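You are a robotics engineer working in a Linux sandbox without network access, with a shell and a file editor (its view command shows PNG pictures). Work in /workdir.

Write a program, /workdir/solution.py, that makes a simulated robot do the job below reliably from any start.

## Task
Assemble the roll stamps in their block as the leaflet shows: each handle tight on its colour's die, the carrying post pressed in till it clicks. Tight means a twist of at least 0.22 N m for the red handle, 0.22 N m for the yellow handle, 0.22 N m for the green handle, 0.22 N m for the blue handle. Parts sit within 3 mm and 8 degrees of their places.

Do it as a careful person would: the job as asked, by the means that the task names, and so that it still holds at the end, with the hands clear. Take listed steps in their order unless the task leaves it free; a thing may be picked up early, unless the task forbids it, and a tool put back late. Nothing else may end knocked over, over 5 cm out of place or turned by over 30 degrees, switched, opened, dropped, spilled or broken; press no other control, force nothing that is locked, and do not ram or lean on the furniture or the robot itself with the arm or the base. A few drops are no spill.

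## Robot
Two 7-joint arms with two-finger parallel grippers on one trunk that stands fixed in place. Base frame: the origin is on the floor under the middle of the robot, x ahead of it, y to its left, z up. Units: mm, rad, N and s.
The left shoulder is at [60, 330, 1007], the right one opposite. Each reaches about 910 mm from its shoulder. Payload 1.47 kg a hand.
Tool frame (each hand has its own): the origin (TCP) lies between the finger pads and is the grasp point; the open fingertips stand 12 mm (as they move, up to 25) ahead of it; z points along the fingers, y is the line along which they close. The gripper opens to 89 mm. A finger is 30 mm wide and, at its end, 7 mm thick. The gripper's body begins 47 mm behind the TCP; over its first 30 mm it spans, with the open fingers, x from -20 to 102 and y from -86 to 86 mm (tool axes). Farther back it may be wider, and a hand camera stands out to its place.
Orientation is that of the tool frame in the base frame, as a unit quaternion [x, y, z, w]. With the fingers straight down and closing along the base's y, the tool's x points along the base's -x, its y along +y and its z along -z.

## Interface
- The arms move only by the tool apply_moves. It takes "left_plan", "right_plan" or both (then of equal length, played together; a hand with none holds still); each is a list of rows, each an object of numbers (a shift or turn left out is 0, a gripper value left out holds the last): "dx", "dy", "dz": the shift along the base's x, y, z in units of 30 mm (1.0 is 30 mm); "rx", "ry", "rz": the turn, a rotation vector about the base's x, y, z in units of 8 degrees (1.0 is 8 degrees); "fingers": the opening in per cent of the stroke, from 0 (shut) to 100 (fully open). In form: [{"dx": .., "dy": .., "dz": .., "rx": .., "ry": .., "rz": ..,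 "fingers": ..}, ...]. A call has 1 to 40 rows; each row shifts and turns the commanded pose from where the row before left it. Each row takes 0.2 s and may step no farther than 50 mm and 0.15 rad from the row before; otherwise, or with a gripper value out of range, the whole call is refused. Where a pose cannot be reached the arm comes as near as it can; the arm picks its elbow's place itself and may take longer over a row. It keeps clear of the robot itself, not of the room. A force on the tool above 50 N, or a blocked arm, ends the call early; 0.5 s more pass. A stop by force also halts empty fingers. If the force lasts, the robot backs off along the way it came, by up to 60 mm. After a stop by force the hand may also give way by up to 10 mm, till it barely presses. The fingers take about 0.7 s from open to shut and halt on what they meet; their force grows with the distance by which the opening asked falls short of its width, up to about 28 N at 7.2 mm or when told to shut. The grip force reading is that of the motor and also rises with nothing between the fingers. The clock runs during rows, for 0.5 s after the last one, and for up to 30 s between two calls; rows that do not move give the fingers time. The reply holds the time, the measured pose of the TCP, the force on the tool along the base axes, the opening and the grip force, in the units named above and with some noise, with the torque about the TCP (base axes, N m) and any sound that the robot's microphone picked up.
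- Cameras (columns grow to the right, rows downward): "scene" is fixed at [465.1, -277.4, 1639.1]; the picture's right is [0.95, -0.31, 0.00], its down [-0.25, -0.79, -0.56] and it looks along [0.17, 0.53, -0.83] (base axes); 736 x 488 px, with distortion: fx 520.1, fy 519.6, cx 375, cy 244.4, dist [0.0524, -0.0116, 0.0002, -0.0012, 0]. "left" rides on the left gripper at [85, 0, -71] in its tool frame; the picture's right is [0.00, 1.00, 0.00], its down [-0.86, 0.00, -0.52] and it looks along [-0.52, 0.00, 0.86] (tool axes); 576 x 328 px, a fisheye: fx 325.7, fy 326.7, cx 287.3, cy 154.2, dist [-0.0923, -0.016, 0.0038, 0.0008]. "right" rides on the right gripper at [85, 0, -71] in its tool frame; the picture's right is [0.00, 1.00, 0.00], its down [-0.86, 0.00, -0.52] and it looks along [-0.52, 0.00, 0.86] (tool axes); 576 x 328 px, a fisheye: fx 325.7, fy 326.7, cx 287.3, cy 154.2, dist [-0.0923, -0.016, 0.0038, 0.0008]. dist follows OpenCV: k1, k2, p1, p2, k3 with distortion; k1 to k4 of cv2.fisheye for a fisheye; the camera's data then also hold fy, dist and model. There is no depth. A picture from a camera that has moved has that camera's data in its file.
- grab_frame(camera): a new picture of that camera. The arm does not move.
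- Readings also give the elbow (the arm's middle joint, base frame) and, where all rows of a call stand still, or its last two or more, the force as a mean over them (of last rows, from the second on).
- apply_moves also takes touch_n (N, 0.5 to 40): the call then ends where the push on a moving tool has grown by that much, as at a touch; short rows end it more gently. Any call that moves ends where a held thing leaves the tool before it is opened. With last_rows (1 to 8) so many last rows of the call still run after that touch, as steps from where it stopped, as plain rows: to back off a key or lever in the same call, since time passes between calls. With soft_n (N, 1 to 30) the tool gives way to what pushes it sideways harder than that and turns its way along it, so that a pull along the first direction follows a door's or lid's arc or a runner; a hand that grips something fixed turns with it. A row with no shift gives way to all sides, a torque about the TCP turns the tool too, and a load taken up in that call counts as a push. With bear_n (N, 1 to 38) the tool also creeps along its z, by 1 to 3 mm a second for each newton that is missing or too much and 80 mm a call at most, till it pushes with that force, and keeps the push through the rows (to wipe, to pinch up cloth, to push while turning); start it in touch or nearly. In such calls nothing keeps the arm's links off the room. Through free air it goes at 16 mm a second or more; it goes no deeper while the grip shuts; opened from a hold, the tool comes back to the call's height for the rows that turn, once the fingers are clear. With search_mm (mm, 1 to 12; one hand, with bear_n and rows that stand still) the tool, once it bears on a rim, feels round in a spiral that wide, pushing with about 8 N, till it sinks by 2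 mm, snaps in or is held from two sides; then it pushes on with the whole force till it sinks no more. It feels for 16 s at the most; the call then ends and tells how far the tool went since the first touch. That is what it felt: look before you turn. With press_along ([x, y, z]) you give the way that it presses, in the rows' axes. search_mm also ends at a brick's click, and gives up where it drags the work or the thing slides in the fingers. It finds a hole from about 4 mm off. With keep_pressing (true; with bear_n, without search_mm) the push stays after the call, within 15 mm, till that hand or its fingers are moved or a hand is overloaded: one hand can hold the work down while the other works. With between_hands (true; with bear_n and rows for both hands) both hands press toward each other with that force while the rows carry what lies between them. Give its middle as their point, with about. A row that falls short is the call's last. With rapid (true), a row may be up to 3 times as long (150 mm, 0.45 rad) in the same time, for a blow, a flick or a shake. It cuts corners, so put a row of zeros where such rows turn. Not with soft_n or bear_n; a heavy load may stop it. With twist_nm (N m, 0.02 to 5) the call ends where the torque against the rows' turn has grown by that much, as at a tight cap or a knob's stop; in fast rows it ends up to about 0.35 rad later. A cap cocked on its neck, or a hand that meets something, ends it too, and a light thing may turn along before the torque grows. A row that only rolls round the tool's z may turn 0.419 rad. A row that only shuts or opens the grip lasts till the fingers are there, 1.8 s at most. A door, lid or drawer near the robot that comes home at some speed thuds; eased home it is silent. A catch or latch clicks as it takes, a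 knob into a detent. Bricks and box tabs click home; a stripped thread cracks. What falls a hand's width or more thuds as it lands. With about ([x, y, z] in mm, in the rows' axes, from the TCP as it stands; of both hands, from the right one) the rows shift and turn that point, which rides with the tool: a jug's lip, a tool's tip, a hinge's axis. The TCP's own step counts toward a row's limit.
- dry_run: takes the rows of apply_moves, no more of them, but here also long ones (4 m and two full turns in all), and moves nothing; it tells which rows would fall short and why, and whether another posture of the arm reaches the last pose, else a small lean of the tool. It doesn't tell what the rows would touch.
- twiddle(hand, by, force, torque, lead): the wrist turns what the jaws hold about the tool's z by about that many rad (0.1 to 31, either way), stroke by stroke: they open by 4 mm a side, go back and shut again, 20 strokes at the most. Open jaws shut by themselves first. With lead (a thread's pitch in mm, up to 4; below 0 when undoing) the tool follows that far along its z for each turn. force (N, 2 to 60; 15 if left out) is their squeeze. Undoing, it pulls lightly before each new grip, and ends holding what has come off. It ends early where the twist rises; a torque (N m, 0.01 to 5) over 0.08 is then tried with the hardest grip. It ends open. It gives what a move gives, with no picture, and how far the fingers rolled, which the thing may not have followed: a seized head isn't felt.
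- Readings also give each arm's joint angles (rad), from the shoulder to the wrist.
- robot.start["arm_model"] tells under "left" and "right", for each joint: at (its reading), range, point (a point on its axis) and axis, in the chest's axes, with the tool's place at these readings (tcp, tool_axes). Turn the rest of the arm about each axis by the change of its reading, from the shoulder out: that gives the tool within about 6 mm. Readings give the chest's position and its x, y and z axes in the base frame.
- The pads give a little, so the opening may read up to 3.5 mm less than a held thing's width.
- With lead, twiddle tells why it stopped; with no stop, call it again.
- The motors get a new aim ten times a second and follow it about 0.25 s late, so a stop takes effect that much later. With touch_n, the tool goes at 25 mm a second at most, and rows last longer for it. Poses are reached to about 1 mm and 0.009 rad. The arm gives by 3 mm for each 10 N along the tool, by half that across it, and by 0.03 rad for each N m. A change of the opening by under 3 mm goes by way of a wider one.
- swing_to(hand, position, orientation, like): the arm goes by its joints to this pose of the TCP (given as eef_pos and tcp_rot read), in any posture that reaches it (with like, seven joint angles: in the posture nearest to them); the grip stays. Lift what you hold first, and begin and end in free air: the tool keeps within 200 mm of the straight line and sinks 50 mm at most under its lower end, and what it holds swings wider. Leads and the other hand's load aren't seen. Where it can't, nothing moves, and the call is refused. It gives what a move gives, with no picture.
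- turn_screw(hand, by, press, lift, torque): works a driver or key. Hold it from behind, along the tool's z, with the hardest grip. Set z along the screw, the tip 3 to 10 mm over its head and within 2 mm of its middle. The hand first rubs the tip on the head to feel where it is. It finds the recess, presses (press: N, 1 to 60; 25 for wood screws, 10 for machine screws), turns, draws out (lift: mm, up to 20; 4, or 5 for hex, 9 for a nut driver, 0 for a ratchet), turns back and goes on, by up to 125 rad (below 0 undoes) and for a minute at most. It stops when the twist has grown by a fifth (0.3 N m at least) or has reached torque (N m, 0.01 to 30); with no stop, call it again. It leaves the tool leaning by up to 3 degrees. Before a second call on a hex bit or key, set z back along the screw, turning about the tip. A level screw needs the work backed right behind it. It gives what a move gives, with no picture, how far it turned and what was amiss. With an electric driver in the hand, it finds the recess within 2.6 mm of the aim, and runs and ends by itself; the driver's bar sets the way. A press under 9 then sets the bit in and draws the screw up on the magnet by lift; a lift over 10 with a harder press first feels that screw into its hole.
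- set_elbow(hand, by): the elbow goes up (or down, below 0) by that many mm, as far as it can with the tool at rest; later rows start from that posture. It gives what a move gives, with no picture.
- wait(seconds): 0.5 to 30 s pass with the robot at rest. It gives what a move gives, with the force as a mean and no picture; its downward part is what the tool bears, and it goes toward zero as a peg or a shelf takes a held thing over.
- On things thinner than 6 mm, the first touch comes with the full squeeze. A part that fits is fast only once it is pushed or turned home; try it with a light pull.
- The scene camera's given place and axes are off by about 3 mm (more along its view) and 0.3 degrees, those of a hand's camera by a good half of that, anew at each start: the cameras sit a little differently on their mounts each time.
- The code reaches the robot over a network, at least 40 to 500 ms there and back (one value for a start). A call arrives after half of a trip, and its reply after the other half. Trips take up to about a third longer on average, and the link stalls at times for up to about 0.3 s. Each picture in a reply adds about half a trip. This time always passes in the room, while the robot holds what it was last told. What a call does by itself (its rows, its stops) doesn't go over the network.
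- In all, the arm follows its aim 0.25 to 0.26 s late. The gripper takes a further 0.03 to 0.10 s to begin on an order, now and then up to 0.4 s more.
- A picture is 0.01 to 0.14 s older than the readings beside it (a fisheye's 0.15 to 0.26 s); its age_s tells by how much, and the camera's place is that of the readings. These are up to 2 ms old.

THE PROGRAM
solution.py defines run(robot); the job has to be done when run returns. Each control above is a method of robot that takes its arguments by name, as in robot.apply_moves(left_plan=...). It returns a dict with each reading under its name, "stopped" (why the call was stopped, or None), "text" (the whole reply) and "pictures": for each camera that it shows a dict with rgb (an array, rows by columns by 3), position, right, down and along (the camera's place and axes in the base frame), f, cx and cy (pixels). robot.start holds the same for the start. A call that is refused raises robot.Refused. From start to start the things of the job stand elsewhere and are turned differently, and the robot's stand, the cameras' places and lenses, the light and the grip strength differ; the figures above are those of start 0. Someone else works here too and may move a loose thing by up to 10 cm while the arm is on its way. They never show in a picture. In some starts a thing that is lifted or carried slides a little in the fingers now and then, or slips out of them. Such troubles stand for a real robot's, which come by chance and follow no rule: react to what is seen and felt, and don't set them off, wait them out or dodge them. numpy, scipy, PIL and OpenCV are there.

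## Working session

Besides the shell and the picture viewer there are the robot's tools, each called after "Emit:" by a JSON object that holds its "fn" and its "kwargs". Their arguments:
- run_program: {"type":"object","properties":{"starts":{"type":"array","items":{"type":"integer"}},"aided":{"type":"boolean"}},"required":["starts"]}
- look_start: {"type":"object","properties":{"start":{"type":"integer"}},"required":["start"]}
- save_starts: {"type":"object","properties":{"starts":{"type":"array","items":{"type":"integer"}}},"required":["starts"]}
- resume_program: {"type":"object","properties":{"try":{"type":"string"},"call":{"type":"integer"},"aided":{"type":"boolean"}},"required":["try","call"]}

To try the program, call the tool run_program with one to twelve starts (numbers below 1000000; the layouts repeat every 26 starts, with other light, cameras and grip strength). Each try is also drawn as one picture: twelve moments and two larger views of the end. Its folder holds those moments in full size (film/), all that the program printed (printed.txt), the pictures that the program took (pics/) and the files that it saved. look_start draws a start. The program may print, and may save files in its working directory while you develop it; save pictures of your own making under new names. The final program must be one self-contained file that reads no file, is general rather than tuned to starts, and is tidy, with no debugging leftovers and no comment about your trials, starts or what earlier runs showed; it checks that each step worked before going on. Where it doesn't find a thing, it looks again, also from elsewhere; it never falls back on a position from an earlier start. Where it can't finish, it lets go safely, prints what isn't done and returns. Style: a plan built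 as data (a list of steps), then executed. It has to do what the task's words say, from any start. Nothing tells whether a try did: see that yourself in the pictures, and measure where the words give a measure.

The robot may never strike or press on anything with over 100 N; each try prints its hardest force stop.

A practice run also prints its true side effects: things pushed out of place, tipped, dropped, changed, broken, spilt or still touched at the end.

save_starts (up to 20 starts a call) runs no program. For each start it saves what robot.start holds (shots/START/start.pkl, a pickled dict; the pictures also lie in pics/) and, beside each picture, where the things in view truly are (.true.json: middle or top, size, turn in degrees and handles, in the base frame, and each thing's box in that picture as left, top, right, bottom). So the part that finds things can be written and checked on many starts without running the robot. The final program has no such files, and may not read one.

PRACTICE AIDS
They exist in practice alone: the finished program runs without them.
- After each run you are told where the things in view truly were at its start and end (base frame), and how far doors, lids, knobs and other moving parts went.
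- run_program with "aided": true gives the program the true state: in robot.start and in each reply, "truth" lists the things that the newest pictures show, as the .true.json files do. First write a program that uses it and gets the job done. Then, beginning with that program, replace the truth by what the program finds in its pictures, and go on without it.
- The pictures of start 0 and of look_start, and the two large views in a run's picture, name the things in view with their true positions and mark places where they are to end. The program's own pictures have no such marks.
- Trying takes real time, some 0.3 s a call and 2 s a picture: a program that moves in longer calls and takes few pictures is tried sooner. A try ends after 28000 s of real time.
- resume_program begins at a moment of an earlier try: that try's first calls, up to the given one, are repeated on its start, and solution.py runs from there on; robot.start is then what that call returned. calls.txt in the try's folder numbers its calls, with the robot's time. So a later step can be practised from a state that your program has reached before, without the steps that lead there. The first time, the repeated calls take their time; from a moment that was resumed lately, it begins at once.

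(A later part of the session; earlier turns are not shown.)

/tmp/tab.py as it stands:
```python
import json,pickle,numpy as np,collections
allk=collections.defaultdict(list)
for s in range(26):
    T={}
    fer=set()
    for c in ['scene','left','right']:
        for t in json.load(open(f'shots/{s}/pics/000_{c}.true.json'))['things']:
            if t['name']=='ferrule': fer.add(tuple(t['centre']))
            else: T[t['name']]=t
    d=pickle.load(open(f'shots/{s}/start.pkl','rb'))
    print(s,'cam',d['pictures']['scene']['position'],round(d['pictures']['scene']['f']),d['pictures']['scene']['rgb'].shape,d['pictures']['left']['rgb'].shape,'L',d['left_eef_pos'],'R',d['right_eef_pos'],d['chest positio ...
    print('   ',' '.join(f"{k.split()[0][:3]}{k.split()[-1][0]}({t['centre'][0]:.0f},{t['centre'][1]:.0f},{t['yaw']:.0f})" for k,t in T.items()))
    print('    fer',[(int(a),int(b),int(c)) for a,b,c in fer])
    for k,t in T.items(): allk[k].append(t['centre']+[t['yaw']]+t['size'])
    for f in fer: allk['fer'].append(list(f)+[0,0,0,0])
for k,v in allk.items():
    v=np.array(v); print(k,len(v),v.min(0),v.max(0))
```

```bash
cd /workdir; sed -i "s/t\['yaw'\]/t.get('yaw',999)/g; s/+t\['size'\]/+t.get('size',[0,0,0])/" /tmp/tab.py; python3 /tmp/tab.py; grep -o '{"name": "[^}]*}' shots/2/pics/000_scene.true.json | grep -v yaw
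```

```text
0 cam [ 465.1 -277.4 1639.1] 520 (488, 736, 3) (328, 576, 3) L [488.6, 378.7, 1000.4] R [452.5, -97.0, 1039.1] [0.1, 0.2, 1007.0]
    marb(730,198,-86) redd(682,438,-73) yeld(591,545,-72) gred(835,549,-42) blud(571,356,-61) redh(801,-64,-15) yelh(566,24,-5) greh(645,-17,0) bluh(536,-51,-6) carp(892,15,-93) stat(629,-300,-84) seab(729,-300,-94)
    fer [(641, 254, 745), (644, 32, 745), (603, 169, 745), (589, 288, 745)]
1 cam [ 653.3 -527.3 1473.6] 514 (488, 736, 3) (328, 576, 3) L [408.2, 218.1, 1026.4] R [502.5, -84.9, 1056.0] [-0.0, 0.0, 1006.8]
    marb(723,163,-88) redd(718,396,-78) yeld(633,528,-79) gred(727,517,-36) blud(569,395,-35) redh(724,-149,23) yelh(550,-3,-29) greh(633,-14,-23) bluh(539,-120,-5) carp(820,-129,-70) stat(629,-300,-84) seab(729,-300,-94)
    fer [(644, 130, 745), (574, 98, 745), (547, 177, 745), (634, 205, 745)]
2 cam [ 278.9  715.7 1721.5] 546 (488, 736, 3) (328, 576, 3) L [293.5, 655.5, 1045.8] R [492.0, -70.7, 1045.2] [-0.1, -0.1, 1007.0]
    marb(753,201,-93) redd(690,462,-87) yeld(621,509,-83) gred(823,491,-55) blud(612,399,-27) redh(714,-167,-24) yelh(546,7,-15) greh(726,-83,17) bluh(695,-18,-11) carp(843,-113,-105) grec(410,779,999) stat(629,-300,-84)
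    fer [(663, 249, 745), (655, 115, 745), (559, 195, 745), (618, 177, 745)]
3 cam [ 398.9 -521.5 1432.8] 544 (488, 736, 3) (328, 576, 3) L [372.5, 274.9, 1078.4] R [380.7, -92.7, 1091.5] [0.1, 0.1, 1007.1]
    marb(719,165,-77) redd(789,398,-60) yeld(700,528,-67) gred(869,492,-27) blud(592,375,5) redh(701,-151,-23) yelh(614,-70,22) greh(729,-63,35) bluh(607,-146,-13) carp(880,-106,-90)
    fer [(596, 272, 745), (593, 135, 745), (693, 392, 745), (584, 44, 745)]
4 cam [ 523.  -443.1 1488.5] 510 (488, 736, 3) (328, 576, 3) L [479.5, 424.9, 1013.0] R [382.4, -83.8, 1067.4] [0.0, -0.0, 1007.1]
    marb(729,200,-102) redd(683,447,-85) yeld(691,548,-47) gred(858,447,-52) blud(593,338,-1) redh(714,-129,39) yelh(664,-9,1) greh(822,-21,-14) bluh(597,-26,-24) carp(819,-132,-92) grec(410,778,999)
    fer [(595, 35, 745), (599, 144, 745), (603, 232, 745), (551, 200, 745)]
5 cam [ 257.4  660.8 1622.9] 540 (488, 736, 3) (328, 576, 3) L [396.3, 239.0, 1071.2] R [453.1, -94.6, 1020.0] [-0.1, -0.0, 1007.0]
    marb(724,195,-85) redd(676,424,-67) yeld(693,513,-44) gred(826,523,-62) blud(554,350,-29) redh(750,-196,-27) yelh(553,6,-36) greh(704,-24,3) bluh(633,-148,20) carp(860,-96,-60) stat(629,-300,-84) seab(729,-300,-94)
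    fer [(626, 323, 745), (539, 180, 745), (541, 265, 745), (618, 136, 745)]
6 cam [ 466.8 -537.5 1360.3] 558 (488, 736, 3) (328, 576, 3) L [398.2, 235.9, 1053.9] R [454.8, -85.6, 1002.2] [0.0, 0.1, 1006.9]
    marb(745,176,-84) redd(713,443,-84) yeld(705,531,-63) gred(859,414,-80) blud(572,366,-62) redh(764,-162,31) yelh(591,-49,-36) greh(699,-73,-5) bluh(627,-123,-28) carp(779,-81,-107) stat(629,-300,-84) smas(779,-81,-107)
    fer [(578, 60, 745), (653, 187, 745), (603, 265, 745), (656, 21, 745)]
7 cam [ 332.  -482.2 1423. ] 572 (488, 736, 3) (328, 576, 3) L [391.5, 246.9, 1089.3] R [375.5, -110.9, 1095.5] [-0.0, 0.1, 1006.9]
    marb(762,146,-107) redd(694,440,-115) yeld(617,535,-96) gred(785,434,-82) blud(567,372,-39) redh(719,-155,-22) yelh(538,-20,-11) greh(622,-11,-10) bluh(609,-131,18) carp(819,-117,-95)
    fer [(623, 213, 745), (567, 280, 745), (615, 58, 745), (632, 133, 745)]
8 cam [ 423.4  338.1 1820.6] 447 (488, 736, 3) (328, 576, 3) L [442.7, 264.5, 1014.5] R [456.3, -76.9, 1038.6] [-0.0, -0.1, 1006.9]
    marb(740,182,-80) redd(693,412,-81) yeld(602,533,-58) gred(875,421,-66) blud(597,440,-12) redh(670,-194,-23) yelh(558,15,-10) greh(562,-60,-32) bluh(596,-179,7) carp(779,-94,-66) stat(629,-300,-84) smas(779,-94,-66)
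    fer [(567, 98, 745), (586, 222, 745), (623, 10, 745), (622, 271, 745)]
9 cam [ 237.6  617.5 1833.1] 556 (488, 736, 3) (328, 576, 3) L [298.5, 651.7, 1028.1] R [397.9, -545.2, 1090.7] [-0.0, 0.0, 1007.0]
    marb(724,171,-103) redd(793,443,-91) yeld(651,503,-83) gred(875,483,-55) blud(615,417,-51) redh(705,-175,-11) yelh(603,-65,-9) greh(705,-106,7) bluh(592,-126,-21) carp(791,-142,-62) grec(410,778,999) grew(565,-600,999)
    fer [(601, 44, 745), (593, 263, 745), (608, 203, 745), (551, 184, 745)]
10 cam [ 385.5 -511.3 1410.3] 523 (488, 736, 3) (328, 576, 3) L [384.8, 256.8, 1091.2] R [374.9, -113.1, 1080.6] [0.3, -0.0, 1007.0]
    marb(765,192,-107) redd(727,436,-71) yeld(672,547,-92) gred(899,491,-66) blud(562,347,-39) redh(706,-164,-7) yelh(537,-68,5) greh(649,-21,22) bluh(569,-147,-32) carp(792,-48,-107)
    fer [(544, 198, 745), (621, 161, 745), (624, 254, 745), (619, 75, 745)]
11 cam [ 406.3  719.7 1657. ] 431 (488, 736, 3) (328, 576, 3) L [409.6, 215.5, 1023.1] R [370.3, -127.2, 1071.9] [-0.1, 0.1, 1007.1]
    marb(737,148,-99) redd(772,390,-101) yeld(587,533,-51) gred(755,535,-56) blud(639,382,-57) redh(692,-123,-10) yelh(558,37,0) greh(597,-32,4) bluh(715,-213,-25) carp(828,-125,-102) stat(629,-300,-84)
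    fer [(577, 128, 745), (629, 265, 745), (556, 216, 745), (633, 117, 745)]
12 cam [ 418.9 -378.7 1597.5] 487 (488, 736, 3) (328, 576, 3) L [437.3, 249.3, 1005.6] R [378.2, -101.9, 1090.4] [0.1, 0.1, 1007.0]
    marb(727,190,-104) redd(699,420,-105) yeld(676,517,-92) gred(835,548,-31) blud(584,409,-8) redh(781,-96,-27) yelh(575,-43,-20) greh(659,-53,11) bluh(602,-184,2) carp(857,-103,-75)
    fer [(550, 230, 745), (598, 235, 745), (604, 32, 745), (609, 136, 745)]
13 cam [ 355.9 -428.2 1527.6] 563 (488, 736, 3) (328, 576, 3) L [397.4, 237.2, 1068.1] R [382.6, -83.7, 1080.9] [-0.0, -0.1, 1007.0]
    marb(722,197,-87) redd(721,431,-95) yeld(575,516,-72) gred(718,539,-29) blud(624,434,-12) redh(785,-177,5) yelh(575,-32,11) greh(716,-77,0) bluh(667,-188,28) carp(875,-61,-110)
    fer [(615, 252, 745), (552, 145, 745), (622, 313, 745), (561, 88, 745)]
14 cam [ 345.9  645.4 1640.3] 407 (488, 736, 3) (328, 576, 3) L [376.9, 268.2, 1090.6] R [455.5, -81.5, 1047.7] [-0.1, -0.2, 1006.9]
    marb(726,148,-91) redd(718,454,-63) yeld(633,547,-97) gred(843,410,-62) blud(616,474,-3) redh(778,-185,-14) yelh(549,-56,-11) greh(627,4,-21) bluh(646,-87,37) carp(777,-93,-71) stat(629,-300,-84) smas(777,-93,-71)
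    fer [(644, 368, 745), (647, 224, 745), (568, 257, 745), (637, 82, 745)]
15 cam [ 480.4 -794.7 1680.6] 644 (488, 736, 3) (328, 576, 3) L [460.5, 312.8, 997.6] R [447.7, -117.0, 1002.6] [-0.1, 0.2, 1007.1]
    marb(707,201,-83) redd(685,455,-93) yeld(696,535,-86) gred(808,500,-42) blud(577,447,-47) redh(700,-150,-2) yelh(595,-46,-15) greh(719,-56,-38) bluh(602,-186,16) carp(859,-125,-56) stat(629,-300,-84) seab(729,-300,-94)
    fer [(596, 220, 745), (601, 161, 745), (544, 204, 745), (544, 135, 745)]
16 cam [ 360.9  368.3 2146.1] 595 (488, 736, 3) (328, 576, 3) L [418.0, 357.0, 1029.2] R [447.7, -116.9, 1045.0] [0.1, -0.0, 1007.0]
    marb(753,189,-79) redd(682,450,-62) yeld(584,513,-32) gred(857,484,-84) blud(569,383,-23) redh(675,-138,9) yelh(612,-64,0) greh(704,-25,4) bluh(547,-59,-24) carp(792,-140,-68) stat(629,-300,-84) seab(729,-300,-94)
    fer [(552, 218, 745), (551, 156, 745), (580, 85, 745), (614, 230, 745)]
17 cam [ 520.2 -330.6 1674.3] 451 (488, 736, 3) (328, 576, 3) L [443.3, 334.4, 1053.5] R [491.9, -91.7, 1016.3] [0.2, -0.1, 1006.9]
    marb(745,149,-92) redd(824,453,-90) yeld(677,559,-59) gred(922,491,-78) blud(676,371,-19) redh(713,-166,-36) yelh(580,-86,1) greh(654,-23,16) bluh(639,-163,6) carp(794,-95,-86) stat(629,-300,-84) smas(794,-95,-86)
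    fer [(564, 137, 745), (535, 193, 745), (665, 206, 745), (634, 281, 745)]
18 cam [ 367.3  178.2 1872.9] 643 (488, 736, 3) (328, 576, 3) L [295.6, 654.0, 1002.5] R [383.0, -81.4, 1080.8] [-0.1, 0.1, 1007.2]
    marb(746,174,-92) redd(695,421,-67) yeld(629,546,-80) gred(897,468,-60) blud(556,386,-26) redh(667,-161,12) yelh(638,-72,36) greh(657,13,32) bluh(721,-50,29) carp(813,-78,-95) grec(410,778,999) ribs(198,1045,0)
    fer [(584, 145, 745), (666, 253, 745), (660, 126, 745), (664, 180, 745)]
19 cam [  91.4 -677.2 2048.6] 644 (488, 736, 3) (328, 576, 3) L [394.0, 242.8, 1095.6] R [401.3, -539.8, 1083.5] [-0.0, -0.1, 1006.9]
    marb(743,206,-96) redd(791,430,-67) yeld(594,508,-38) gred(704,553,-40) blud(589,340,-2) redh(678,-124,-5) yelh(551,45,-21) greh(691,-67,16) bluh(596,-124,-11) carp(776,-61,-108) gree(566,-486,999) grew(565,-600,999)
    fer [(579, 208, 745), (613, 25, 745), (643, 268, 745), (630, 131, 745)]
20 cam [ 297.8  415.5 2133.4] 644 (488, 736, 3) (328, 576, 3) L [559.7, 353.0, 1005.5] R [445.4, -125.2, 1049.4] [0.1, 0.1, 1007.1]
    marb(759,206,-84) redd(705,460,-89) yeld(631,524,-44) gred(788,534,-62) blud(573,438,-8) redh(716,-180,-15) yelh(708,-118,-1) greh(594,-2,-4) bluh(554,-81,2) carp(782,-87,-56) stat(629,-300,-84) seab(729,-300,-94)
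    fer [(662, 238, 745), (614, 164, 745), (586, 54, 745), (666, 132, 745)]
21 cam [ 458.5 -311.  1664.1] 580 (488, 736, 3) (328, 576, 3) L [369.9, 278.2, 1081.1] R [446.9, -120.9, 1009.8] [-0.1, 0.1, 1007.0]
    marb(739,180,-81) redd(832,415,-81) yeld(563,496,-88) gred(701,529,-35) blud(603,406,-26) redh(744,-134,-24) yelh(607,-49,-36) greh(614,11,5) bluh(710,-55,4) carp(829,-71,-103) stat(629,-300,-84) seab(729,-300,-94)
    fer [(602, 236, 745), (565, 78, 745), (577, 154, 745), (530, 182, 745)]
22 cam [ 226.8 -831.1 1530.6] 644 (488, 736, 3) (328, 576, 3) L [397.6, 236.8, 1095.5] R [589.8, -84.5, 1041.0] [0.0, 0.0, 1007.1]
    marb(724,171,-79) redd(767,398,-60) yeld(627,558,-53) gred(798,507,-33) blud(582,364,4) redh(730,-193,33) yelh(575,10,-19) greh(676,-57,-2) bluh(585,-132,-27) carp(782,-53,-89) smas(782,-53,-89) stat(629,-300,-84)
    fer [(574, 132, 745), (558, 252, 745), (609, 204, 745), (617, 282, 745)]
23 cam [ 307.8 -508.4 1352.5] 588 (488, 736, 3) (328, 576, 3) L [439.2, 303.7, 1002.6] R [376.2, -108.9, 1081.4] [0.0, -0.1, 1007.2]
    marb(747,195,-79) redd(720,452,-50) yeld(617,523,-62) gred(895,379,-75) blud(619,384,-43) redh(673,-161,-2) yelh(622,-42,20) greh(692,-28,35) bluh(573,-117,11) carp(806,-133,-53)
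    fer [(635, 262, 745), (566, 212, 745), (623, 39, 745), (549, 119, 745)]
24 cam [ 244.7  695.9 1550.4] 466 (488, 736, 3) (328, 576, 3) L [367.6, 281.3, 1085.3] R [452.3, -98.6, 1033.1] [0.0, 0.1, 1007.2]
    marb(722,189,-76) redd(669,422,-91) yeld(624,508,-74) gred(796,459,-31) blud(569,357,-37) redh(740,-190,5) yelh(711,-122,26) greh(581,-62,32) bluh(647,-141,-25) carp(877,-75,-102) stat(629,-300,-84) seab(729,-300,-94)
    fer [(596, 258, 745), (546, 253, 745), (559, 167, 745), (609, 33, 745)]
25 cam [   8.2 -434.5 1814. ] 644 (488, 736, 3) (328, 576, 3) L [386.8, 254.4, 1082.3] R [448.4, -115.1, 997.7] [-0.1, 0.1, 1007.2]
    marb(727,161,-84) redd(726,434,-77) yeld(592,506,-30) gred(887,490,-43) blud(633,390,-56) redh(773,-123,27) yelh(680,-122,-2) greh(600,-6,28) bluh(593,-134,1) carp(874,-109,-130) stat(629,-300,-84) seab(729,-300,-94)
    fer [(637, 201, 745), (625, 270, 745), (585, 161, 745), (545, 248, 745)]
marble stamp block 26 [ 707.  146.  756. -107.  336.   86.   32.] [765. 206. 756. -76. 336.  86.  32.]
red kaiser die 26 [ 669.  390.  761. -115.   55.   53.   43.] [832. 462. 761. -50.  55.  53.  43.]
yellow cross die 26 [563. 496. 761. -97.  45.  45.  43.] [705. 559. 761. -30.  45.  45.  43.]
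green star die 26 [701. 379. 761. -84.  58.  50.  43.] [922. 553. 761. -27.  58.  50.  43.]
blue flower die 26 [554. 338. 761. -62.  52.  52.  43.] [676. 474. 761.   5.  52.  52.  43.]
red handle 26 [ 667. -196.  770.  -36.   34.   34.   60.] [801. -64. 770.  39.  34.  34.  60.]
yellow handle 26 [ 537. -122.  770.  -36.   34.   34.   60.] [711.  45. 770.  36.  34.  34.  60.]
green handle 26 [ 562. -106.  770.  -38.   34.   34.   60.] [822.  13. 770.  35.  34.  34.  60.]
blue handle 26 [ 536. -213.  770.  -32.   34.   34.   60.] [721. -18. 770.  37.  34.  34.  60.]
carrying post 26 [ 776. -142.  808. -130.   54.   16.  124.] [892.  15. 808. -53.  54.  16. 124.]
starter tin 16 [ 629. -300.  749.  -84.   49.   49.   19.] [ 629. -300.  749.  -84.   49.   49.   19.]
sea salt box 9 [ 729. -300.  749.  -94.   58.   38.   19.] [ 729. -300.  749.  -94.   58.   38.   19.]
fer 104 [530.  10. 745.   0.   0.   0.   0.] [693. 392. 745.   0.   0.   0.   0.]
green sheer curtain 4 [ 410.  778. 1247.  999.    0.    0.    0.] [ 410.  779. 1247.  999.    0.    0.    0.]
small stand 5 [ 777.  -95.  753. -107.   56.   56.   26.] [794. -53. 753. -66.  56.  56.  26.]
green mailer front wall 2 [ 565. -600.  741.  999.    0.    0.    0.] [ 565. -600.  741.  999.    0.    0.    0.]
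ribbed candle stand 1 [ 198. 1045.  976.    0.  180.  180.  124.] [ 198. 1045.  976.    0.  180.  180.  124.]
green mailer left front ear 1 [ 566. -486.  741.  999.    0.    0.    0.] [ 566. -486.  741.  999.    0.    0.    0.]
{"name": "green sheer curtain", "centre": [410.0, 779.0, 1247.0], "corners": [[704.0, 852.0, 99.0], [15.0, 819.0, 1929.0], [11.0, 789.0, 2385.0], [678.0, 758.0, 78.0]], "top_z": 2385.0, "own_corners": [[297.0, 809.0, 282.0], [704.0, 852.0, 99.0], [660.0, 811.0, 2385.0], [11.0, 789.0, 2385.0]], "lies_open": 0.03, "box": [-6, 349, 182, 495]}
```

View /workdir/runs/003_start5/pics/000_scene.png

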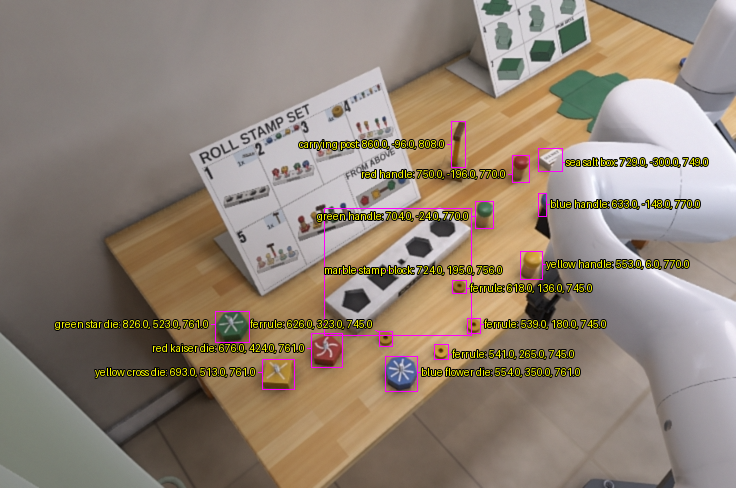

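```bash
mkdir -p /workdir/dev && cd /workdir && cat > dev/base0.py <<'E'
import pickle, numpy as np
from scipy.spatial.transform import Rotation as Rot
DOWN=np.diag([-1.,1,-1])
def ori(az=0,lean=0,roll=0):
    return (Rot.from_euler('z',az,degrees=True)*Rot.from_euler('y',-lean,degrees=True)*Rot.from_euler('z',roll,degrees=True)).as_matrix()@DOWN
class X:
    def __init__(s,robot):
        s.r=robot; s.last=robot.start; s.n=0
    def pose(s,h):
        return np.array(s.last[h+'_eef_pos'],float),Rot.from_quat(s.last[h+'_tcp_rot']).as_matrix()
    def rows(s,h,p,R=None,step=40,rstep=.12,fingers=None,n=1):
        p0,R0=s.pose(h)
        if R is None: R=R0
        d=np.array(p,float)-p0; w=Rot.from_matrix(R@R0.T).as_rotvec()
        n=max(n,int(np.ceil(np.linalg.norm(d)/step)),int(np.ceil(np.linalg.norm(w)/rstep)))
        d=d/n/30; w=np.degrees(w)/n/8
        r=dict(dx=d[0],dy=d[1],dz=d[2],rx=w[0],ry=w[1],rz=w[2]); r={k:float(v) for k,v in r.items()}
        if fingers is not None: r['fingers']=fingers
        return [dict(r) for _ in range(n)]
    def go(s,h,p,R=None,step=40,rstep=.12,fingers=None,n=1,tail=0,**kw):
        rows=s.rows(h,p,R,step,rstep,fingers,n)+[{'dx':0}]*tail
        s.last=s.r.apply_moves(**{h+'_plan':rows},**kw); s.show(h,p,R); return s.last
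    def show(s,h,p=None,R=None):
        l=s.last; q,Q=s.pose(h)
        e='' if p is None else f' err {np.round(q-p,1)}'
        if R is not None: e+=f' rot {np.round(np.degrees(Rot.from_matrix(Q@R.T).as_rotvec()),2)}'
        print(l['clock'],h,q,e,'F',l[h+'_contact_force'],'T',l[h+'_ft_torque'],'w',l[h+'_width'],l[h+'_gripper_force'],'stop',l['stopped'],list(l.get('pictures',{})))
    def grip(s,h,f):
        s.last=s.r.apply_moves(**{h+'_plan':[{'fingers':f}]}); s.show(h); return s.last
    def snap(s,cam,name):
        r=s.r.grab_frame(camera=cam)
        pickle.dump(r,open(f'{name}.pkl','wb')); return r
    def truth(s,name,r=None):
        return [t for t in (r or s.r.start)['truth'] if t['name']==name]
E
cat > dev/e1.py <<'E'
def run(robot):
    x=X(robot)
    print(robot.start['truth'] if 'truth' in robot.start else None)
    for p,R in [((700,330,830),ori()),((770,330,830),ori()),((780,330,830),ori()),((790,330,830),ori()),((835,549,760),ori(15,40)),((922,491,770),ori(10,60)),((892,15,860),ori(-20,60))]:
        r=robot.dry_run(left_plan=x.rows('left',p,R,step=1000,rstep=5))
        print(p,{k:v for k,v in r.items()})
    r=x.go('left',(600,330,960),ori(0,35)); print(r['text']); print(r.keys())
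    r=x.snap('left','leaf1'); print(r['text']); print(r.keys())
    x.go('left',(720,330,930),ori(0,35)); x.snap('left','leaf2')
    x.go('left',(720,200,930),ori(0,35)); x.snap('left','leaf3')
    x.go('left',(720,200,850),ori(0,30)); x.snap('left','leaf4')
    x.go('left',(720,330,850),ori(0,30)); x.snap('left','leaf5')
    x.go('left',(700,200,900),ori(0,0)); x.snap('left','blk1')
    x.go('left',(715,290,830),ori(0,0)); x.snap('left','blk2')
    x.go('left',(715,195,830),ori(0,0)); x.snap('left','blk3')
    x.go('left',(715,110,830),ori(0,0)); x.snap('left','blk4')
    x.go('left',(682,438,830),ori(0,0)); x.snap('left','die1')
    x.go('left',(620,438,810),ori(0,35)); x.snap('left','die2')
    x.go('left',(589,288,810),ori(0,0)); x.snap('left','fer1')
    x.go('left',(500,330,1000),ori(0,0))
    x.go('right',(566,24,860),ori(0,0)); x.snap('right','han1')
    x.go('right',(740,-64,840),ori(0,40)); x.snap('right','han2')
    x.go('right',(780,-20,880),ori(20,35)); x.snap('right','post1')
    x.snap('scene','scene1')
E
cat dev/base0.py dev/e1.py > solution.py
```

```text
(no output)
```

Emit:
{"fn": "run_program", "kwargs": {"starts": [0], "aided": true}}

```text
start 0: the program ran to its end; ended at 39 s after 39 calls; force stops 0; side effects: none; picture: runs/004_start0/film.png
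truly, at the start (base frame, mm): marble stamp block middle [730.0, 198.0, 756.0], turned -86.0 degrees; red kaiser die middle [682.0, 438.0, 761.0], turned -73.0 degrees; ferrule middle [589.0, 288.0, 745.0], turned -16.0 degrees; yellow cross die middle [591.0, 545.0, 761.0], turned -72.0 degrees; ferrule middle [641.0, 254.0, 745.0], turned -21.0 degrees; green star die middle [835.0, 549.0, 761.0], turned -42.0 degrees; ferrule middle [644.0, 32.0, 745.0], turned 12.0 degrees; blue flower die middle [571.0, 356.0, 761.0], turned -61.0 degrees; ferrule middle [603.0, 169.0, 745.0], turned 8.0 degrees; red handle middle [801.0, -64.0, 770.0], turned -15.0 degrees; yellow handle middle [566.0, 24.0, 770.0], turned -5.0 degrees; green handle middle [645.0, -17.0, 770.0], turned 0.0 degrees; blue handle middle [536.0, -51.0, 770.0], turned -6.0 degrees; carrying post middle [892.0, 15.0, 808.0], turned -93.0 degrees; starter tin middle [629.0, -300.0, 749.0], turned -84.0 degrees; sea salt box middle [729.0, -300.0, 749.0], turned -94.0 degrees
truly, at the end (base frame, mm): marble stamp block middle [730.0, 198.0, 756.0], turned -86.0 degrees; red kaiser die middle [682.0, 438.0, 761.0], turned -73.0 degrees; ferrule middle [589.0, 288.0, 745.0], turned -16.0 degrees; yellow cross die middle [591.0, 545.0, 761.0], turned -72.0 degrees; ferrule middle [641.0, 254.0, 745.0], turned -21.0 degrees; green star die middle [835.0, 549.0, 761.0], turned -42.0 degrees; ferrule middle [644.0, 32.0, 745.0], turned 12.0 degrees; blue flower die middle [571.0, 356.0, 761.0], turned -61.0 degrees; ferrule middle [603.0, 169.0, 745.0], turned 8.0 degrees; red handle middle [801.0, -64.0, 770.0], turned -15.0 degrees; yellow handle middle [593.0, -63.0, 756.0], turned 10.0 degrees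; green handle middle [645.0, -17.0, 770.0], turned 0.0 degrees; blue handle middle [536.0, -51.0, 770.0], turned -6.0 degrees; carrying post middle [892.0, 15.0, 808.0], turned -93.0 degrees; small stand middle [892.0, 15.0, 753.0], turned -93.0 degrees; leaflet middle [989.0, 280.0, 873.0], turned -88.0 degrees
ue', 'left_width', 'left_gripper_force', 'left_joint angles', 'left_elbow', 'right_eef_pos', 'right_tcp_rot', 'right_contact_force', 'right_ft_torque', 'right_width', 'right_gripper_force', 'right_joint angles', 'right_elbow', "left joints allow a turn about the tool's z of", 'chest position', 'chest axes', 'truth', 'pictures'])
taken
dict_keys(['stopped', 'text', 'taken', 'truth', 'pictures'])
5.1 left [719.5 329.1 929.6]  err [-0.5 -0.9 -0.4] rot [-0.11  0.2  -0.03] F [-1.1, -0.7, 1.1] T [-0.02, 0.01, 0.03] w 88.9 0.1 stop None []
7.7 left [720.3 201.5 930.8]  err [0.3 1.5 0.8] rot [ 0.11 -0.53  0.03] F [0.6, 0.3, 0.0] T [-0.02, 0.0, -0.01] w 88.9 0.0 stop None []
10.0 left [719.4 199.4 849.9]  err [-0.6 -0.6 -0.1] rot [-0.14 -0.02  0.08] F [-0.2, 0.0, -0.2] T [0.02, 0.04, 0.03] w 88.9 0.0 stop None []
12.5 left [722.9 329.7 851. ]  err [ 2.9 -0.3  1. ] rot [-0.11 -0.02 -0.03] F [0.2, 0.8, -0.8] T [0.01, 0.0, 0.02] w 88.9 0.0 stop None []
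15.3 left [697.3 201.8 900.5]  err [-2.7  1.8  0.5] rot [ 0.23 -0.23 -0.11] F [0.4, -0.8, -0.5] T [0.0, -0.01, 0.01] w 88.9 0.0 stop None []
17.6 left [716.3 287.4 829.6]  err [ 1.3 -2.6 -0.4] rot [-0.11  0.34 -0.11] F [-0.6, 0.3, 0.5] T [0.03, -0.01, -0.02] w 88.9 0.1 stop None []
19.3 left [714.4 195.1 829. ]  err [-0.6  0.1 -1. ] rot [-0.11  0.34 -0.11] F [0.4, -1.2, -0.3] T [0.01, 0.0, 0.03] w 88.9 0.0 stop None []
21.7 left [715.2 111.3 831. ]  err [0.2 1.3 1. ] rot [-0.11 -0.11  0.11] F [-0.6, 0.6, 1.0] T [0.01, -0.01, 0.01] w 88.9 0.0 stop None []
24.5 left [681.1 438.  830.9]  err [-0.9  0.   0.9] rot [-0.23 -0.23  0.11] F [-0.5, -0.9, 1.1] T [0.04, -0.03, 0.04] w 88.9 0.0 stop None []
27.5 left [619.4 436.5 807.7]  err [-0.6 -1.5 -2.3] rot [ 0.15 -0.02  0.29] F [-0.1, 0.3, 0.0] T [-0.02, 0.01, 0.03] w 88.9 0.1 stop None []
29.8 left [589.  287.1 809.9]  err [ 0.  -0.9 -0.1] rot [ 0.34 -0.11 -0.11] F [-0.1, -1.0, -0.3] T [-0.01, -0.02, -0.02] w 88.9 0.0 stop None []
31.9 left [500.6 330.1 999.5]  err [ 0.6  0.1 -0.5] rot [-0.23 -0.11 -0.11] F [-0.2, -0.1, 0.6] T [0.0, 0.04, 0.03] w 88.9 0.1 stop None []
34.8 right [567.   24.5 860. ]  err [1.  0.5 0. ] rot [0. 0. 0.] F [0.4, 0.3, 0.1] T [-0.03, -0.01, 0.02] w 88.8 0.1 stop None []
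37.0 right [738.3 -65.7 841.6]  err [-1.7 -1.7  1.6] rot [ 0.04  0.12 -0.11] F [-0.5, 0.5, 0.6] T [-0.03, -0.02, -0.06] w 88.8 0.0 stop None []
38.8 right [778.9 -20.9 878.6]  err [-1.1 -0.9 -1.4] rot [ 0.18 -0.18 -0.15] F [0.4, -0.4, -0.7] T [0.0, -0.01, 0.01] w 88.8 0.0 stop None []
```

```bash
cd /workdir; ls runs/004_start0 runs/004_start0/*/; head -c 7000 runs/004_start0/printed.txt | tail -c 4800; cat runs/004_start0/calls.txt | head -50
```

```text
runs/004_start0:
blk1.pkl
blk2.pkl
blk3.pkl
blk4.pkl
calls.txt
die1.pkl
die2.pkl
fer1.pkl
film
film.png
han1.pkl
han2.pkl
leaf1.pkl
leaf2.pkl
leaf3.pkl
leaf4.pkl
leaf5.pkl
pics
post1.pkl
printed.txt
scene1.pkl
solution.py

runs/004_start0/film/:
00_0s.png
01_5s.png
02_5s.png
03_10s.png
04_15s.png
05_22s.png
06_22s.png
07_28s.png
08_35s.png
09_39s.png
10_39s.png
11_39s.png

runs/004_start0/pics/:
000_left.json
000_left.png
000_right.json
000_right.png
000_scene.json
000_scene.png
009_left.json
009_left.png
012_left.json
012_left.png
014_left.json
014_left.png
016_left.json
016_left.png
019_left.json
019_left.png
022_left.json
022_left.png
024_left.json
024_left.png
026_left.json
026_left.png
029_left.json
029_left.png
031_left.json
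031_left.png
034_left.json
034_left.png
036_left.json
036_left.png
040_right.json
040_right.png
042_right.json
042_right.png
044_right.json
044_right.png
045_scene.json
045_scene.png
9.0], 'yaw': -94.0, 'tilt': 0, 'foot_top_z': [740.0, 759.0]}]
(700, 330, 830) {'stopped': None, 'text': 'every row is in reach', 'every row is in reach': '', 'truth': [{'name': 'marble stamp block', 'centre': [730.0, 198.0, 756.0], 'size': [336.0, 86.0, 32.0], 'yaw': -86.0, 'tilt': 0, 'foot_top_z': [740.0, 772.0]}, {'name': 'red kaiser die', 'centre': [682.0, 438.0, 761.0], 'size': [55.0, 53.0, 43.0], 'yaw': -73.0, 'tilt': 0, 'foot_top_z': [740.0, 783.0]}, {'name': 'ferrule', 'centre': [589.0, 288.0, 745.0], 'size': [25.0, 25.0, 10.0], 'yaw': -16.0, 'tilt': 0, 'foot_top_z': [740.0, 750.0]}, {'name': 'yellow cross die', 'centre': [591.0, 545.0, 761.0], 'size': [45.0, 45.0, 43.0], 'yaw': -72.0, 'tilt': 0, 'foot_top_z': [740.0, 783.0]}, {'name': 'ferrule', 'centre': [641.0, 254.0, 745.0], 'size': [25.0, 25.0, 10.0], 'yaw': -21.0, 'tilt': 0, 'foot_top_z': [740.0, 750.0]}, {'name': 'green star die', 'centre': [835.0, 549.0, 761.0], 'size': [58.0, 50.0, 43.0], 'yaw': -42.0, 'tilt': 0, 'foot_top_z': [740.0, 783.0]}, {'name': 'ferrule', 'centre': [644.0, 32.0, 745.0], 'size': [25.0, 25.0, 10.0], 'yaw': 12.0, 'tilt': 0, 'foot_top_z': [740.0, 750.0]}, {'name': 'blue flower die', 'centre': [571.0, 356.0, 761.0], 'size': [52.0, 52.0, 43.0], 'yaw': -61.0, 'tilt': 0, 'foot_top_z': [740.0, 783.0]}, {'name': 'ferrule', 'centre': [603.0, 169.0, 745.0], 'size': [25.0, 25.0, 10.0], 'yaw': 8.0, 'tilt': 0, 'foot_top_z': [740.0, 750.0]}, {'name': 'red handle', 'centre': [801.0, -64.0, 770.0], 'size': [34.0, 34.0, 60.0], 'yaw': -15.0, 'tilt': 0, 'foot_top_z': [740.0, 800.0]}, {'name': 'yellow handle', 'centre': [566.0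, 24.0, 770.0], 'size': [34.0, 34.0, 60.0], 'yaw': -5.0, 'tilt': 0, 'foot_top_z': [740.0, 800.0]}, {'name': 'green handle', 'centre': [645.0, -17.0, 770.0], 'size': [34.0, 34.0, 60.0], 'yaw': 0.0, 'tilt': 0, 'foot_top_z': [740.0, 800.0]}, {'name': 'blue handle', 'centre': [536.0, -51.0, 770.0], 'size': [34.0, 34.0, 60.0], 'yaw': -6.0, 'tilt': 0, 'foot_top_z': [740.0, 800.0]}, {'name': 'carrying post', 'centre': [892.0, 15.0, 808.0], 'size': [54.0, 16.0, 124.0], 'yaw': -93.0, 'tilt': 0, 'foot_top_z': [746.0, 870.0]}, {'name': 'starter tin', 'centre': [629.0, -300.0, 749.0], 'size': [49.0, 49.0, 19.0], 'yaw': -84.0, 'tilt': 0, 'foot_top_z': [740.0, 759.0]}, {'name': 'sea salt box', 'centre': [729.0, -300.0, 749.0], 'size': [58.0, 38.0, 19.0], 'yaw': -94.0, 'tilt': 0, 'foot_top_z': [740.0, 759.0]}], 'pictures': {}}
(770, 330, 830) {'stopped': None, 'text': 'every row is in reach', 'every row is in reach': '', 'truth': [{'name': 'marble stamp block', 'centre': [730.0, 198.0, 756.0], 'size': [336.0, 86.0, 32.0], 'yaw': -86.0, 'tilt': 0, 'foot_top_z': [740.0, 772.0]}, {'name': 'red kaiser die', 'centre': [682.0, 438.0, 761.0], 'size': [55.0, 53.0, 43.0], 'yaw': -73.0, 'tilt': 0, 'foot_top_z': [740.0, 783.0]}, {'name': 'ferrule', 'centre': [589.0, 288.0, 745.0], 'size': [25.0, 25.0, 10.0], 'yaw': -16.0, 'tilt': 0, 'foot_top_z': [740.0, 750.0]}, {'name': 'yellow cross die', 'centre': [591.0, 545.0, 761.0], 'size': [45.0, 45.0, 43.0], 'yaw': -72.0, 'tilt': 0, 'foot_top_z': [740.0, 783.0]}, {'name': 'ferrule', 'centre': [641.0, 254.0, 745.0], 'size': [25.0, 25.0, 10.0], 'yaw': -21.0, 'tilt': 0, 'foot_top_z': [740.0, 750.0]}, {'name': 'green star die', 'centre': [835.0, 549.0, 761.0], 'size': [58.0, 50.0, 43.0], 'yaw': -42.0, 'tilt': 0, 'foot_top_z': [740.0, 783.0]}, {'name': 'ferrule',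 'centre': [644.0, 32.0, 745.0], 'size': [25.0, 25.0, 10.0], 'yaw': 12.0, 'tilt': 0, 'foot_top_z': [740.0, 750.0]}, {'name': 'blue flower die', 'centre': [571.0, 356.0, 761.0], 'size': [52.0, 52.0, 43.0], 'yaw': -61.0, 'tilt': 0, 'foot_top_z': [740.0, 783.0]}, {'name': 'ferrule', 'centre': [603.0, 169.0, 745.0], 'size': [25.0, 25.0, 10.0], 'yaw': 8.0, 'tilt': 0, 'foot_top_z': [740.0, 750.0]}, {'name': 'red handle', 'centre': [801.0, -64.0, 770.0], 'size': [34.0, 34.0, 60.0], 'yaw': -15.0, 'tilt': 0, 'foot_top_z': [740.0, 800.0]}, {'name': 'yellow handle', 'centre': [566.0, 24.0, 770.0], 'size': [34.0, 34.0, 60.0], 'yaw': -5.0, 'tilt': 0, 'foot_top_z': [740.0, 800.0]}, {'name': 'green handle', 'centre': [645.0, -17.0, 770.0], 'size': [34.0, 34.0, 60.0], 'yaw': 0.0, 'tilt': 0, 'foot_top_z': [740.0, 800.0]}, {'name': 'blue handle', 'centre': [536.0, -51.0, 770.0], 'size': [34.0, 34.0, 60.0], 'yaw': -6.0, 'tilt': 0, 'foot_top_z': [740.0, 800.0]}, {'name': 'carrying post', 'centre': [892.0, 15.0, 808.0], 'size': [54.0, 16.0, 124.0], 'yaw': -93.0, 'tilt': 0, 'foot_top_z': [746.0, 870.0]}, {'name': 'starter tin', 'centre': [629.0, -300.0, 749.0], 'size': [49.0, 49.0, 19.0], 'yaw': -84.0, 'tilt': 0, 'foot_top_z': [740.0, 759.0]}, {'name': 'sea salt box', 'centre': [729.0, -300.0, 749.0], 'size': [58.0, 38.0, 19.0], 'yaw': -94.0, 'tilt': 0, 'foot_top_z': [7401 0.1 s dry_run
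2 0.3 s dry_run
3 0.5 s dry_run
4 0.8 s dry_run
5 1.0 s dry_run
6 1.2 s dry_run
7 1.4 s dry_run
8 3.3 s apply_moves
9 3.5 s grab_frame
10 5.1 s apply_moves
11 5.3 s grab_frame
12 7.7 s apply_moves
13 7.8 s grab_frame
14 10.0 s apply_moves
15 10.2 s grab_frame
16 12.5 s apply_moves
17 12.7 s grab_frame
18 15.3 s apply_moves
19 15.4 s grab_frame
20 17.6 s apply_moves
21 17.8 s grab_frame
22 19.3 s apply_moves
23 19.5 s grab_frame
24 21.7 s apply_moves
25 21.9 s grab_frame
26 24.5 s apply_moves
27 24.7 s grab_frame
28 27.5 s apply_moves
29 27.8 s grab_frame
30 29.8 s apply_moves
31 30.0 s grab_frame
32 31.9 s apply_moves
33 34.8 s apply_moves
34 35.0 s grab_frame
35 37.0 s apply_moves
36 37.2 s grab_frame
37 38.8 s apply_moves
38 39.0 s grab_frame
39 39.2 s grab_frame
```

View /workdir/runs/004_start0/film.png

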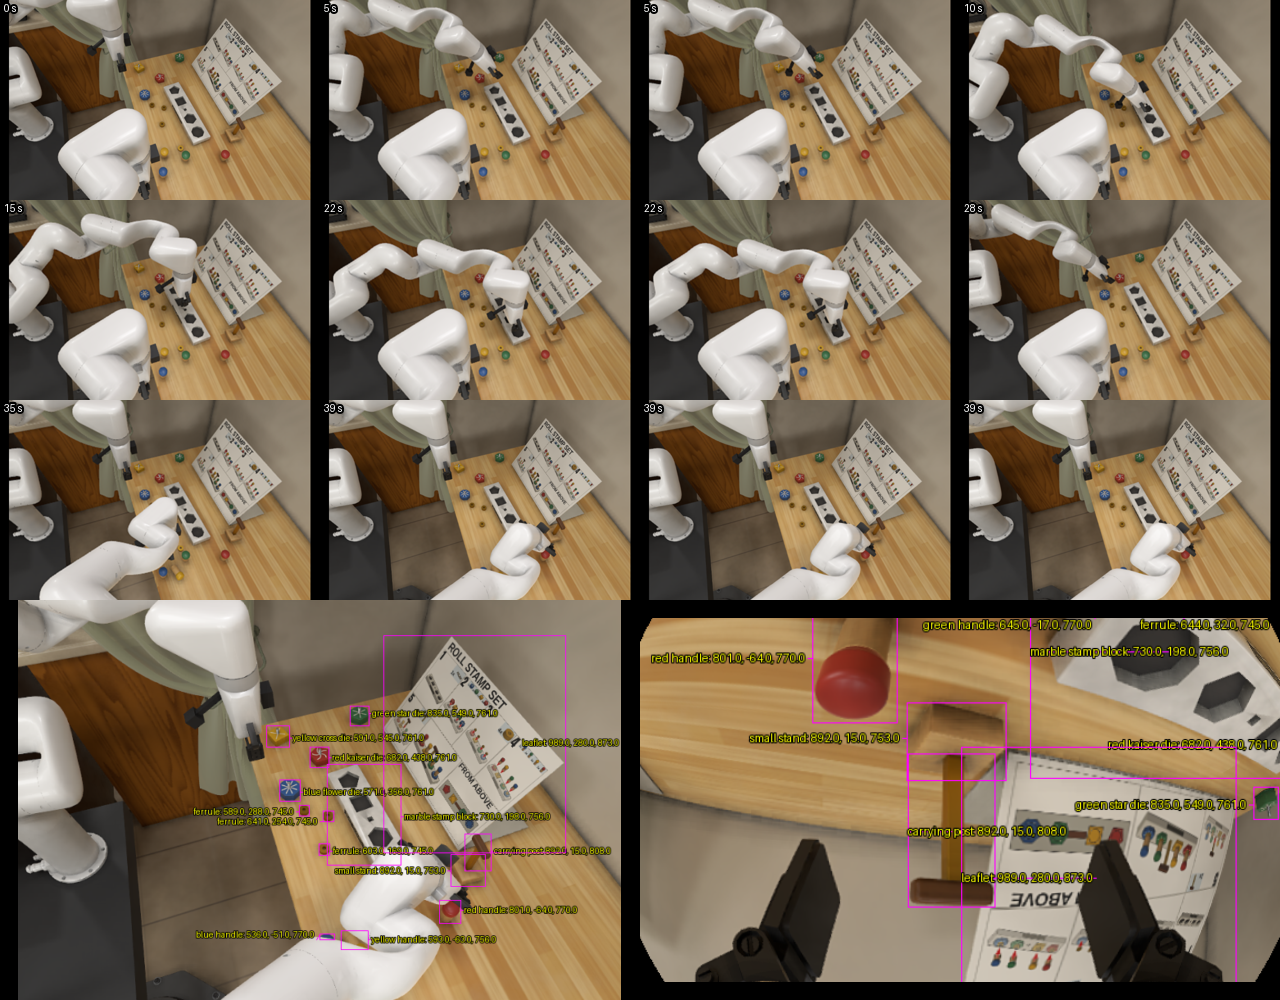

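```bash
cd /workdir; cat > dev/mont.py <<'E'
import sys
from PIL import Image, ImageDraw
def mont(files,out,cols=2,scale=1.0,rot=False):
    ims=[Image.open(f).convert('RGB') for f in files]
    if rot: ims=[i.rotate(180) for i in ims]
    ims=[i.resize((int(i.width*scale),int(i.height*scale)),Image.BICUBIC) for i in ims]
    w=max(i.width for i in ims); h=max(i.height for i in ims)
    W=Image.new('RGB',(w*cols,h*((len(ims)+cols-1)//cols)))
    for k,m in enumerate(ims):
        ImageDraw.Draw(m).text((3,3),files[k].split('/')[-1],fill=(255,0,255))
        W.paste(m,((k%cols)*w,(k//cols)*h))
    W.save(out)
if __name__=='__main__':
    mont(sys.argv[5:],sys.argv[1],int(sys.argv[2]),float(sys.argv[3]),bool(int(sys.argv[4])))
E
P=runs/004_start0/pics; python3 dev/mont.py /tmp/a.png 2 1.4 1 $P/012_left.png $P/014_left.png $P/016_left.png $P/019_left.png; python3 dev/mont.py /tmp/b.png 2 1.3 1 $P/024_left.png $P/026_left.png $P/029_left.png $P/031_left.png $P/034_left.png $P/036_left.png $P/040_right.png $P/042_right.png;  grep -o "^([0-9, ]*) {'stopped': None, 'text': [^{]*" runs/004_start0/printed.txt | cut -c1-500; grep -A22 '^3.3 left' runs/004_start0/printed.txt | cut -c1-300
python3 -c "
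import pickle
for n in ['fer1','han1','han2','post1','scene1']:
    r=pickle.load(open(f'runs/004_start0/{n}.pkl','rb'))
    print(n,[t for t in r['truth'] if t['name'] in('yellow handle','leaflet')])
"
```

```text
(700, 330, 830) {'stopped': None, 'text': 'every row is in reach', 'every row is in reach': '', 'truth': [
(770, 330, 830) {'stopped': None, 'text': 'every row is in reach', 'every row is in reach': '', 'truth': [
(780, 330, 830) {'stopped': None, 'text': 'every row is in reach', 'every row is in reach': '', 'truth': [
(790, 330, 830) {'stopped': None, 'text': 'left hand would fall short: row 1 (row 1: the arm is stretched; short by 10.0 mm and 0.0 rad; no clear posture reaches the last pose from here; it does with the tool turned by [0.0, -0.262, 0.0] rad about the base axes)', 'left hand would fall short': 'row 1 (row 1: the arm is stretched; short by 10.0 mm and 0.0 rad; no clear posture reaches the last pose from here; it does with the tool turned by [0.0, -0.262, 0.0] rad about the base axes)', 'truth': [
(835, 549, 760) {'stopped': None, 'text': 'every row is in reach', 'every row is in reach': '', 'truth': [
(922, 491, 770) {'stopped': None, 'text': 'left hand would fall short: row 1 (row 1: the arm is stretched; short by 5.0 mm and 0.017 rad; no clear posture reaches the last pose from here)', 'left hand would fall short': 'row 1 (row 1: the arm is stretched; short by 5.0 mm and 0.017 rad; no clear posture reaches the last pose from here)', 'truth': [
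(892, 15, 860) {'stopped': None, 'text': 'every row is in reach', 'every row is in reach': '', 'truth': [
3.3 left [600.8 329.8 959.6]  err [ 0.8 -0.2 -0.4] rot [0.11 0.2  0.03] F [0.4, -0.1, 0.3] T [0.02, -0.03, 0.02] w 88.9 0.0 stop None []
clock: 3.3
left_eef_pos: [600.8, 329.8, 959.6]
left_tcp_rot: [0.0, 0.954, 0.001, 0.299]
left_contact_force: [0.4, -0.1, 0.3]
left_ft_torque: [0.02, -0.03, 0.02]
left_width: 88.9
left_gripper_force: 0.0
left_joint angles: [-1.546, 0.906, 1.731, 2.26, -1.449, 0.838, -2.211]
left_elbow: [115.0, 554.4, 1193.0]
right_eef_pos: [452.5, -97.0, 1039.1]
right_tcp_rot: [0.0, 1.0, 0.0, 0.0]
right_contact_force: [0.1, -0.1, -0.1]
right_ft_torque: [0.0, 0.0, 0.01]
right_width: 88.8
right_gripper_force: 0.0
right_joint angles: [0.459, -0.079, 0.073, 1.92, 0.005, 1.299, -2.611]
right_elbow: [84.7, -314.0, 1306.3]
left joints allow a turn about the tool's z of: [0.698, -5.934]
chest position: [0.1, 0.1, 1007.0]
chest axes: [[1.0, 0.0, 0.0], [0.0, 1.0, 0.0001], [0.0, -0.0001, 1.0]]
dict_keys(['stopped', 'text', 'clock', 'left_eef_pos', 'left_tcp_rot', 'left_contact_force', 'left_ft_torque', 'left_width', 'left_gripper_force', 'left_joint angles', 'left_elbow', 'right_eef_pos', 'right_tcp_rot', 'right_contact_force', 'right_ft_torque', 'right_width', 'right_gripper_force', 'rig
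taken
fer1 [{'name': 'yellow handle', 'centre': [566.0, 24.0, 770.0], 'size': [34.0, 34.0, 60.0], 'yaw': -5.0, 'tilt': 0, 'foot_top_z': [740.0, 800.0]}, {'name': 'leaflet', 'centre': [989.0, 280.0, 873.0], 'size': [420.0, 193.0, 265.0], 'yaw': -88.0, 'tilt': 0, 'foot_top_z': [740.0, 1005.0]}]
han1 [{'name': 'yellow handle', 'centre': [593.0, -63.0, 756.0], 'size': [34.0, 34.0, 60.0], 'yaw': 10.0, 'tilt': 84, 'foot_top_z': [729.0, 783.0]}]
han2 [{'name': 'yellow handle', 'centre': [593.0, -63.0, 756.0], 'size': [34.0, 34.0, 60.0], 'yaw': 10.0, 'tilt': 84, 'foot_top_z': [729.0, 783.0]}]
post1 [{'name': 'yellow handle', 'centre': [593.0, -63.0, 756.0], 'size': [34.0, 34.0, 60.0], 'yaw': 10.0, 'tilt': 84, 'foot_top_z': [729.0, 783.0]}, {'name': 'leaflet', 'centre': [989.0, 280.0, 873.0], 'size': [420.0, 193.0, 265.0], 'yaw': -88.0, 'tilt': 0, 'foot_top_z': [740.0, 1005.0]}]
scene1 [{'name': 'yellow handle', 'centre': [593.0, -63.0, 756.0], 'size': [34.0, 34.0, 60.0], 'yaw': 10.0, 'tilt': 84, 'foot_top_z': [729.0, 783.0]}, {'name': 'leaflet', 'centre': [989.0, 280.0, 873.0], 'size': [420.0, 193.0, 265.0], 'yaw': -88.0, 'tilt': 0, 'foot_top_z': [740.0, 1005.0]}]
```

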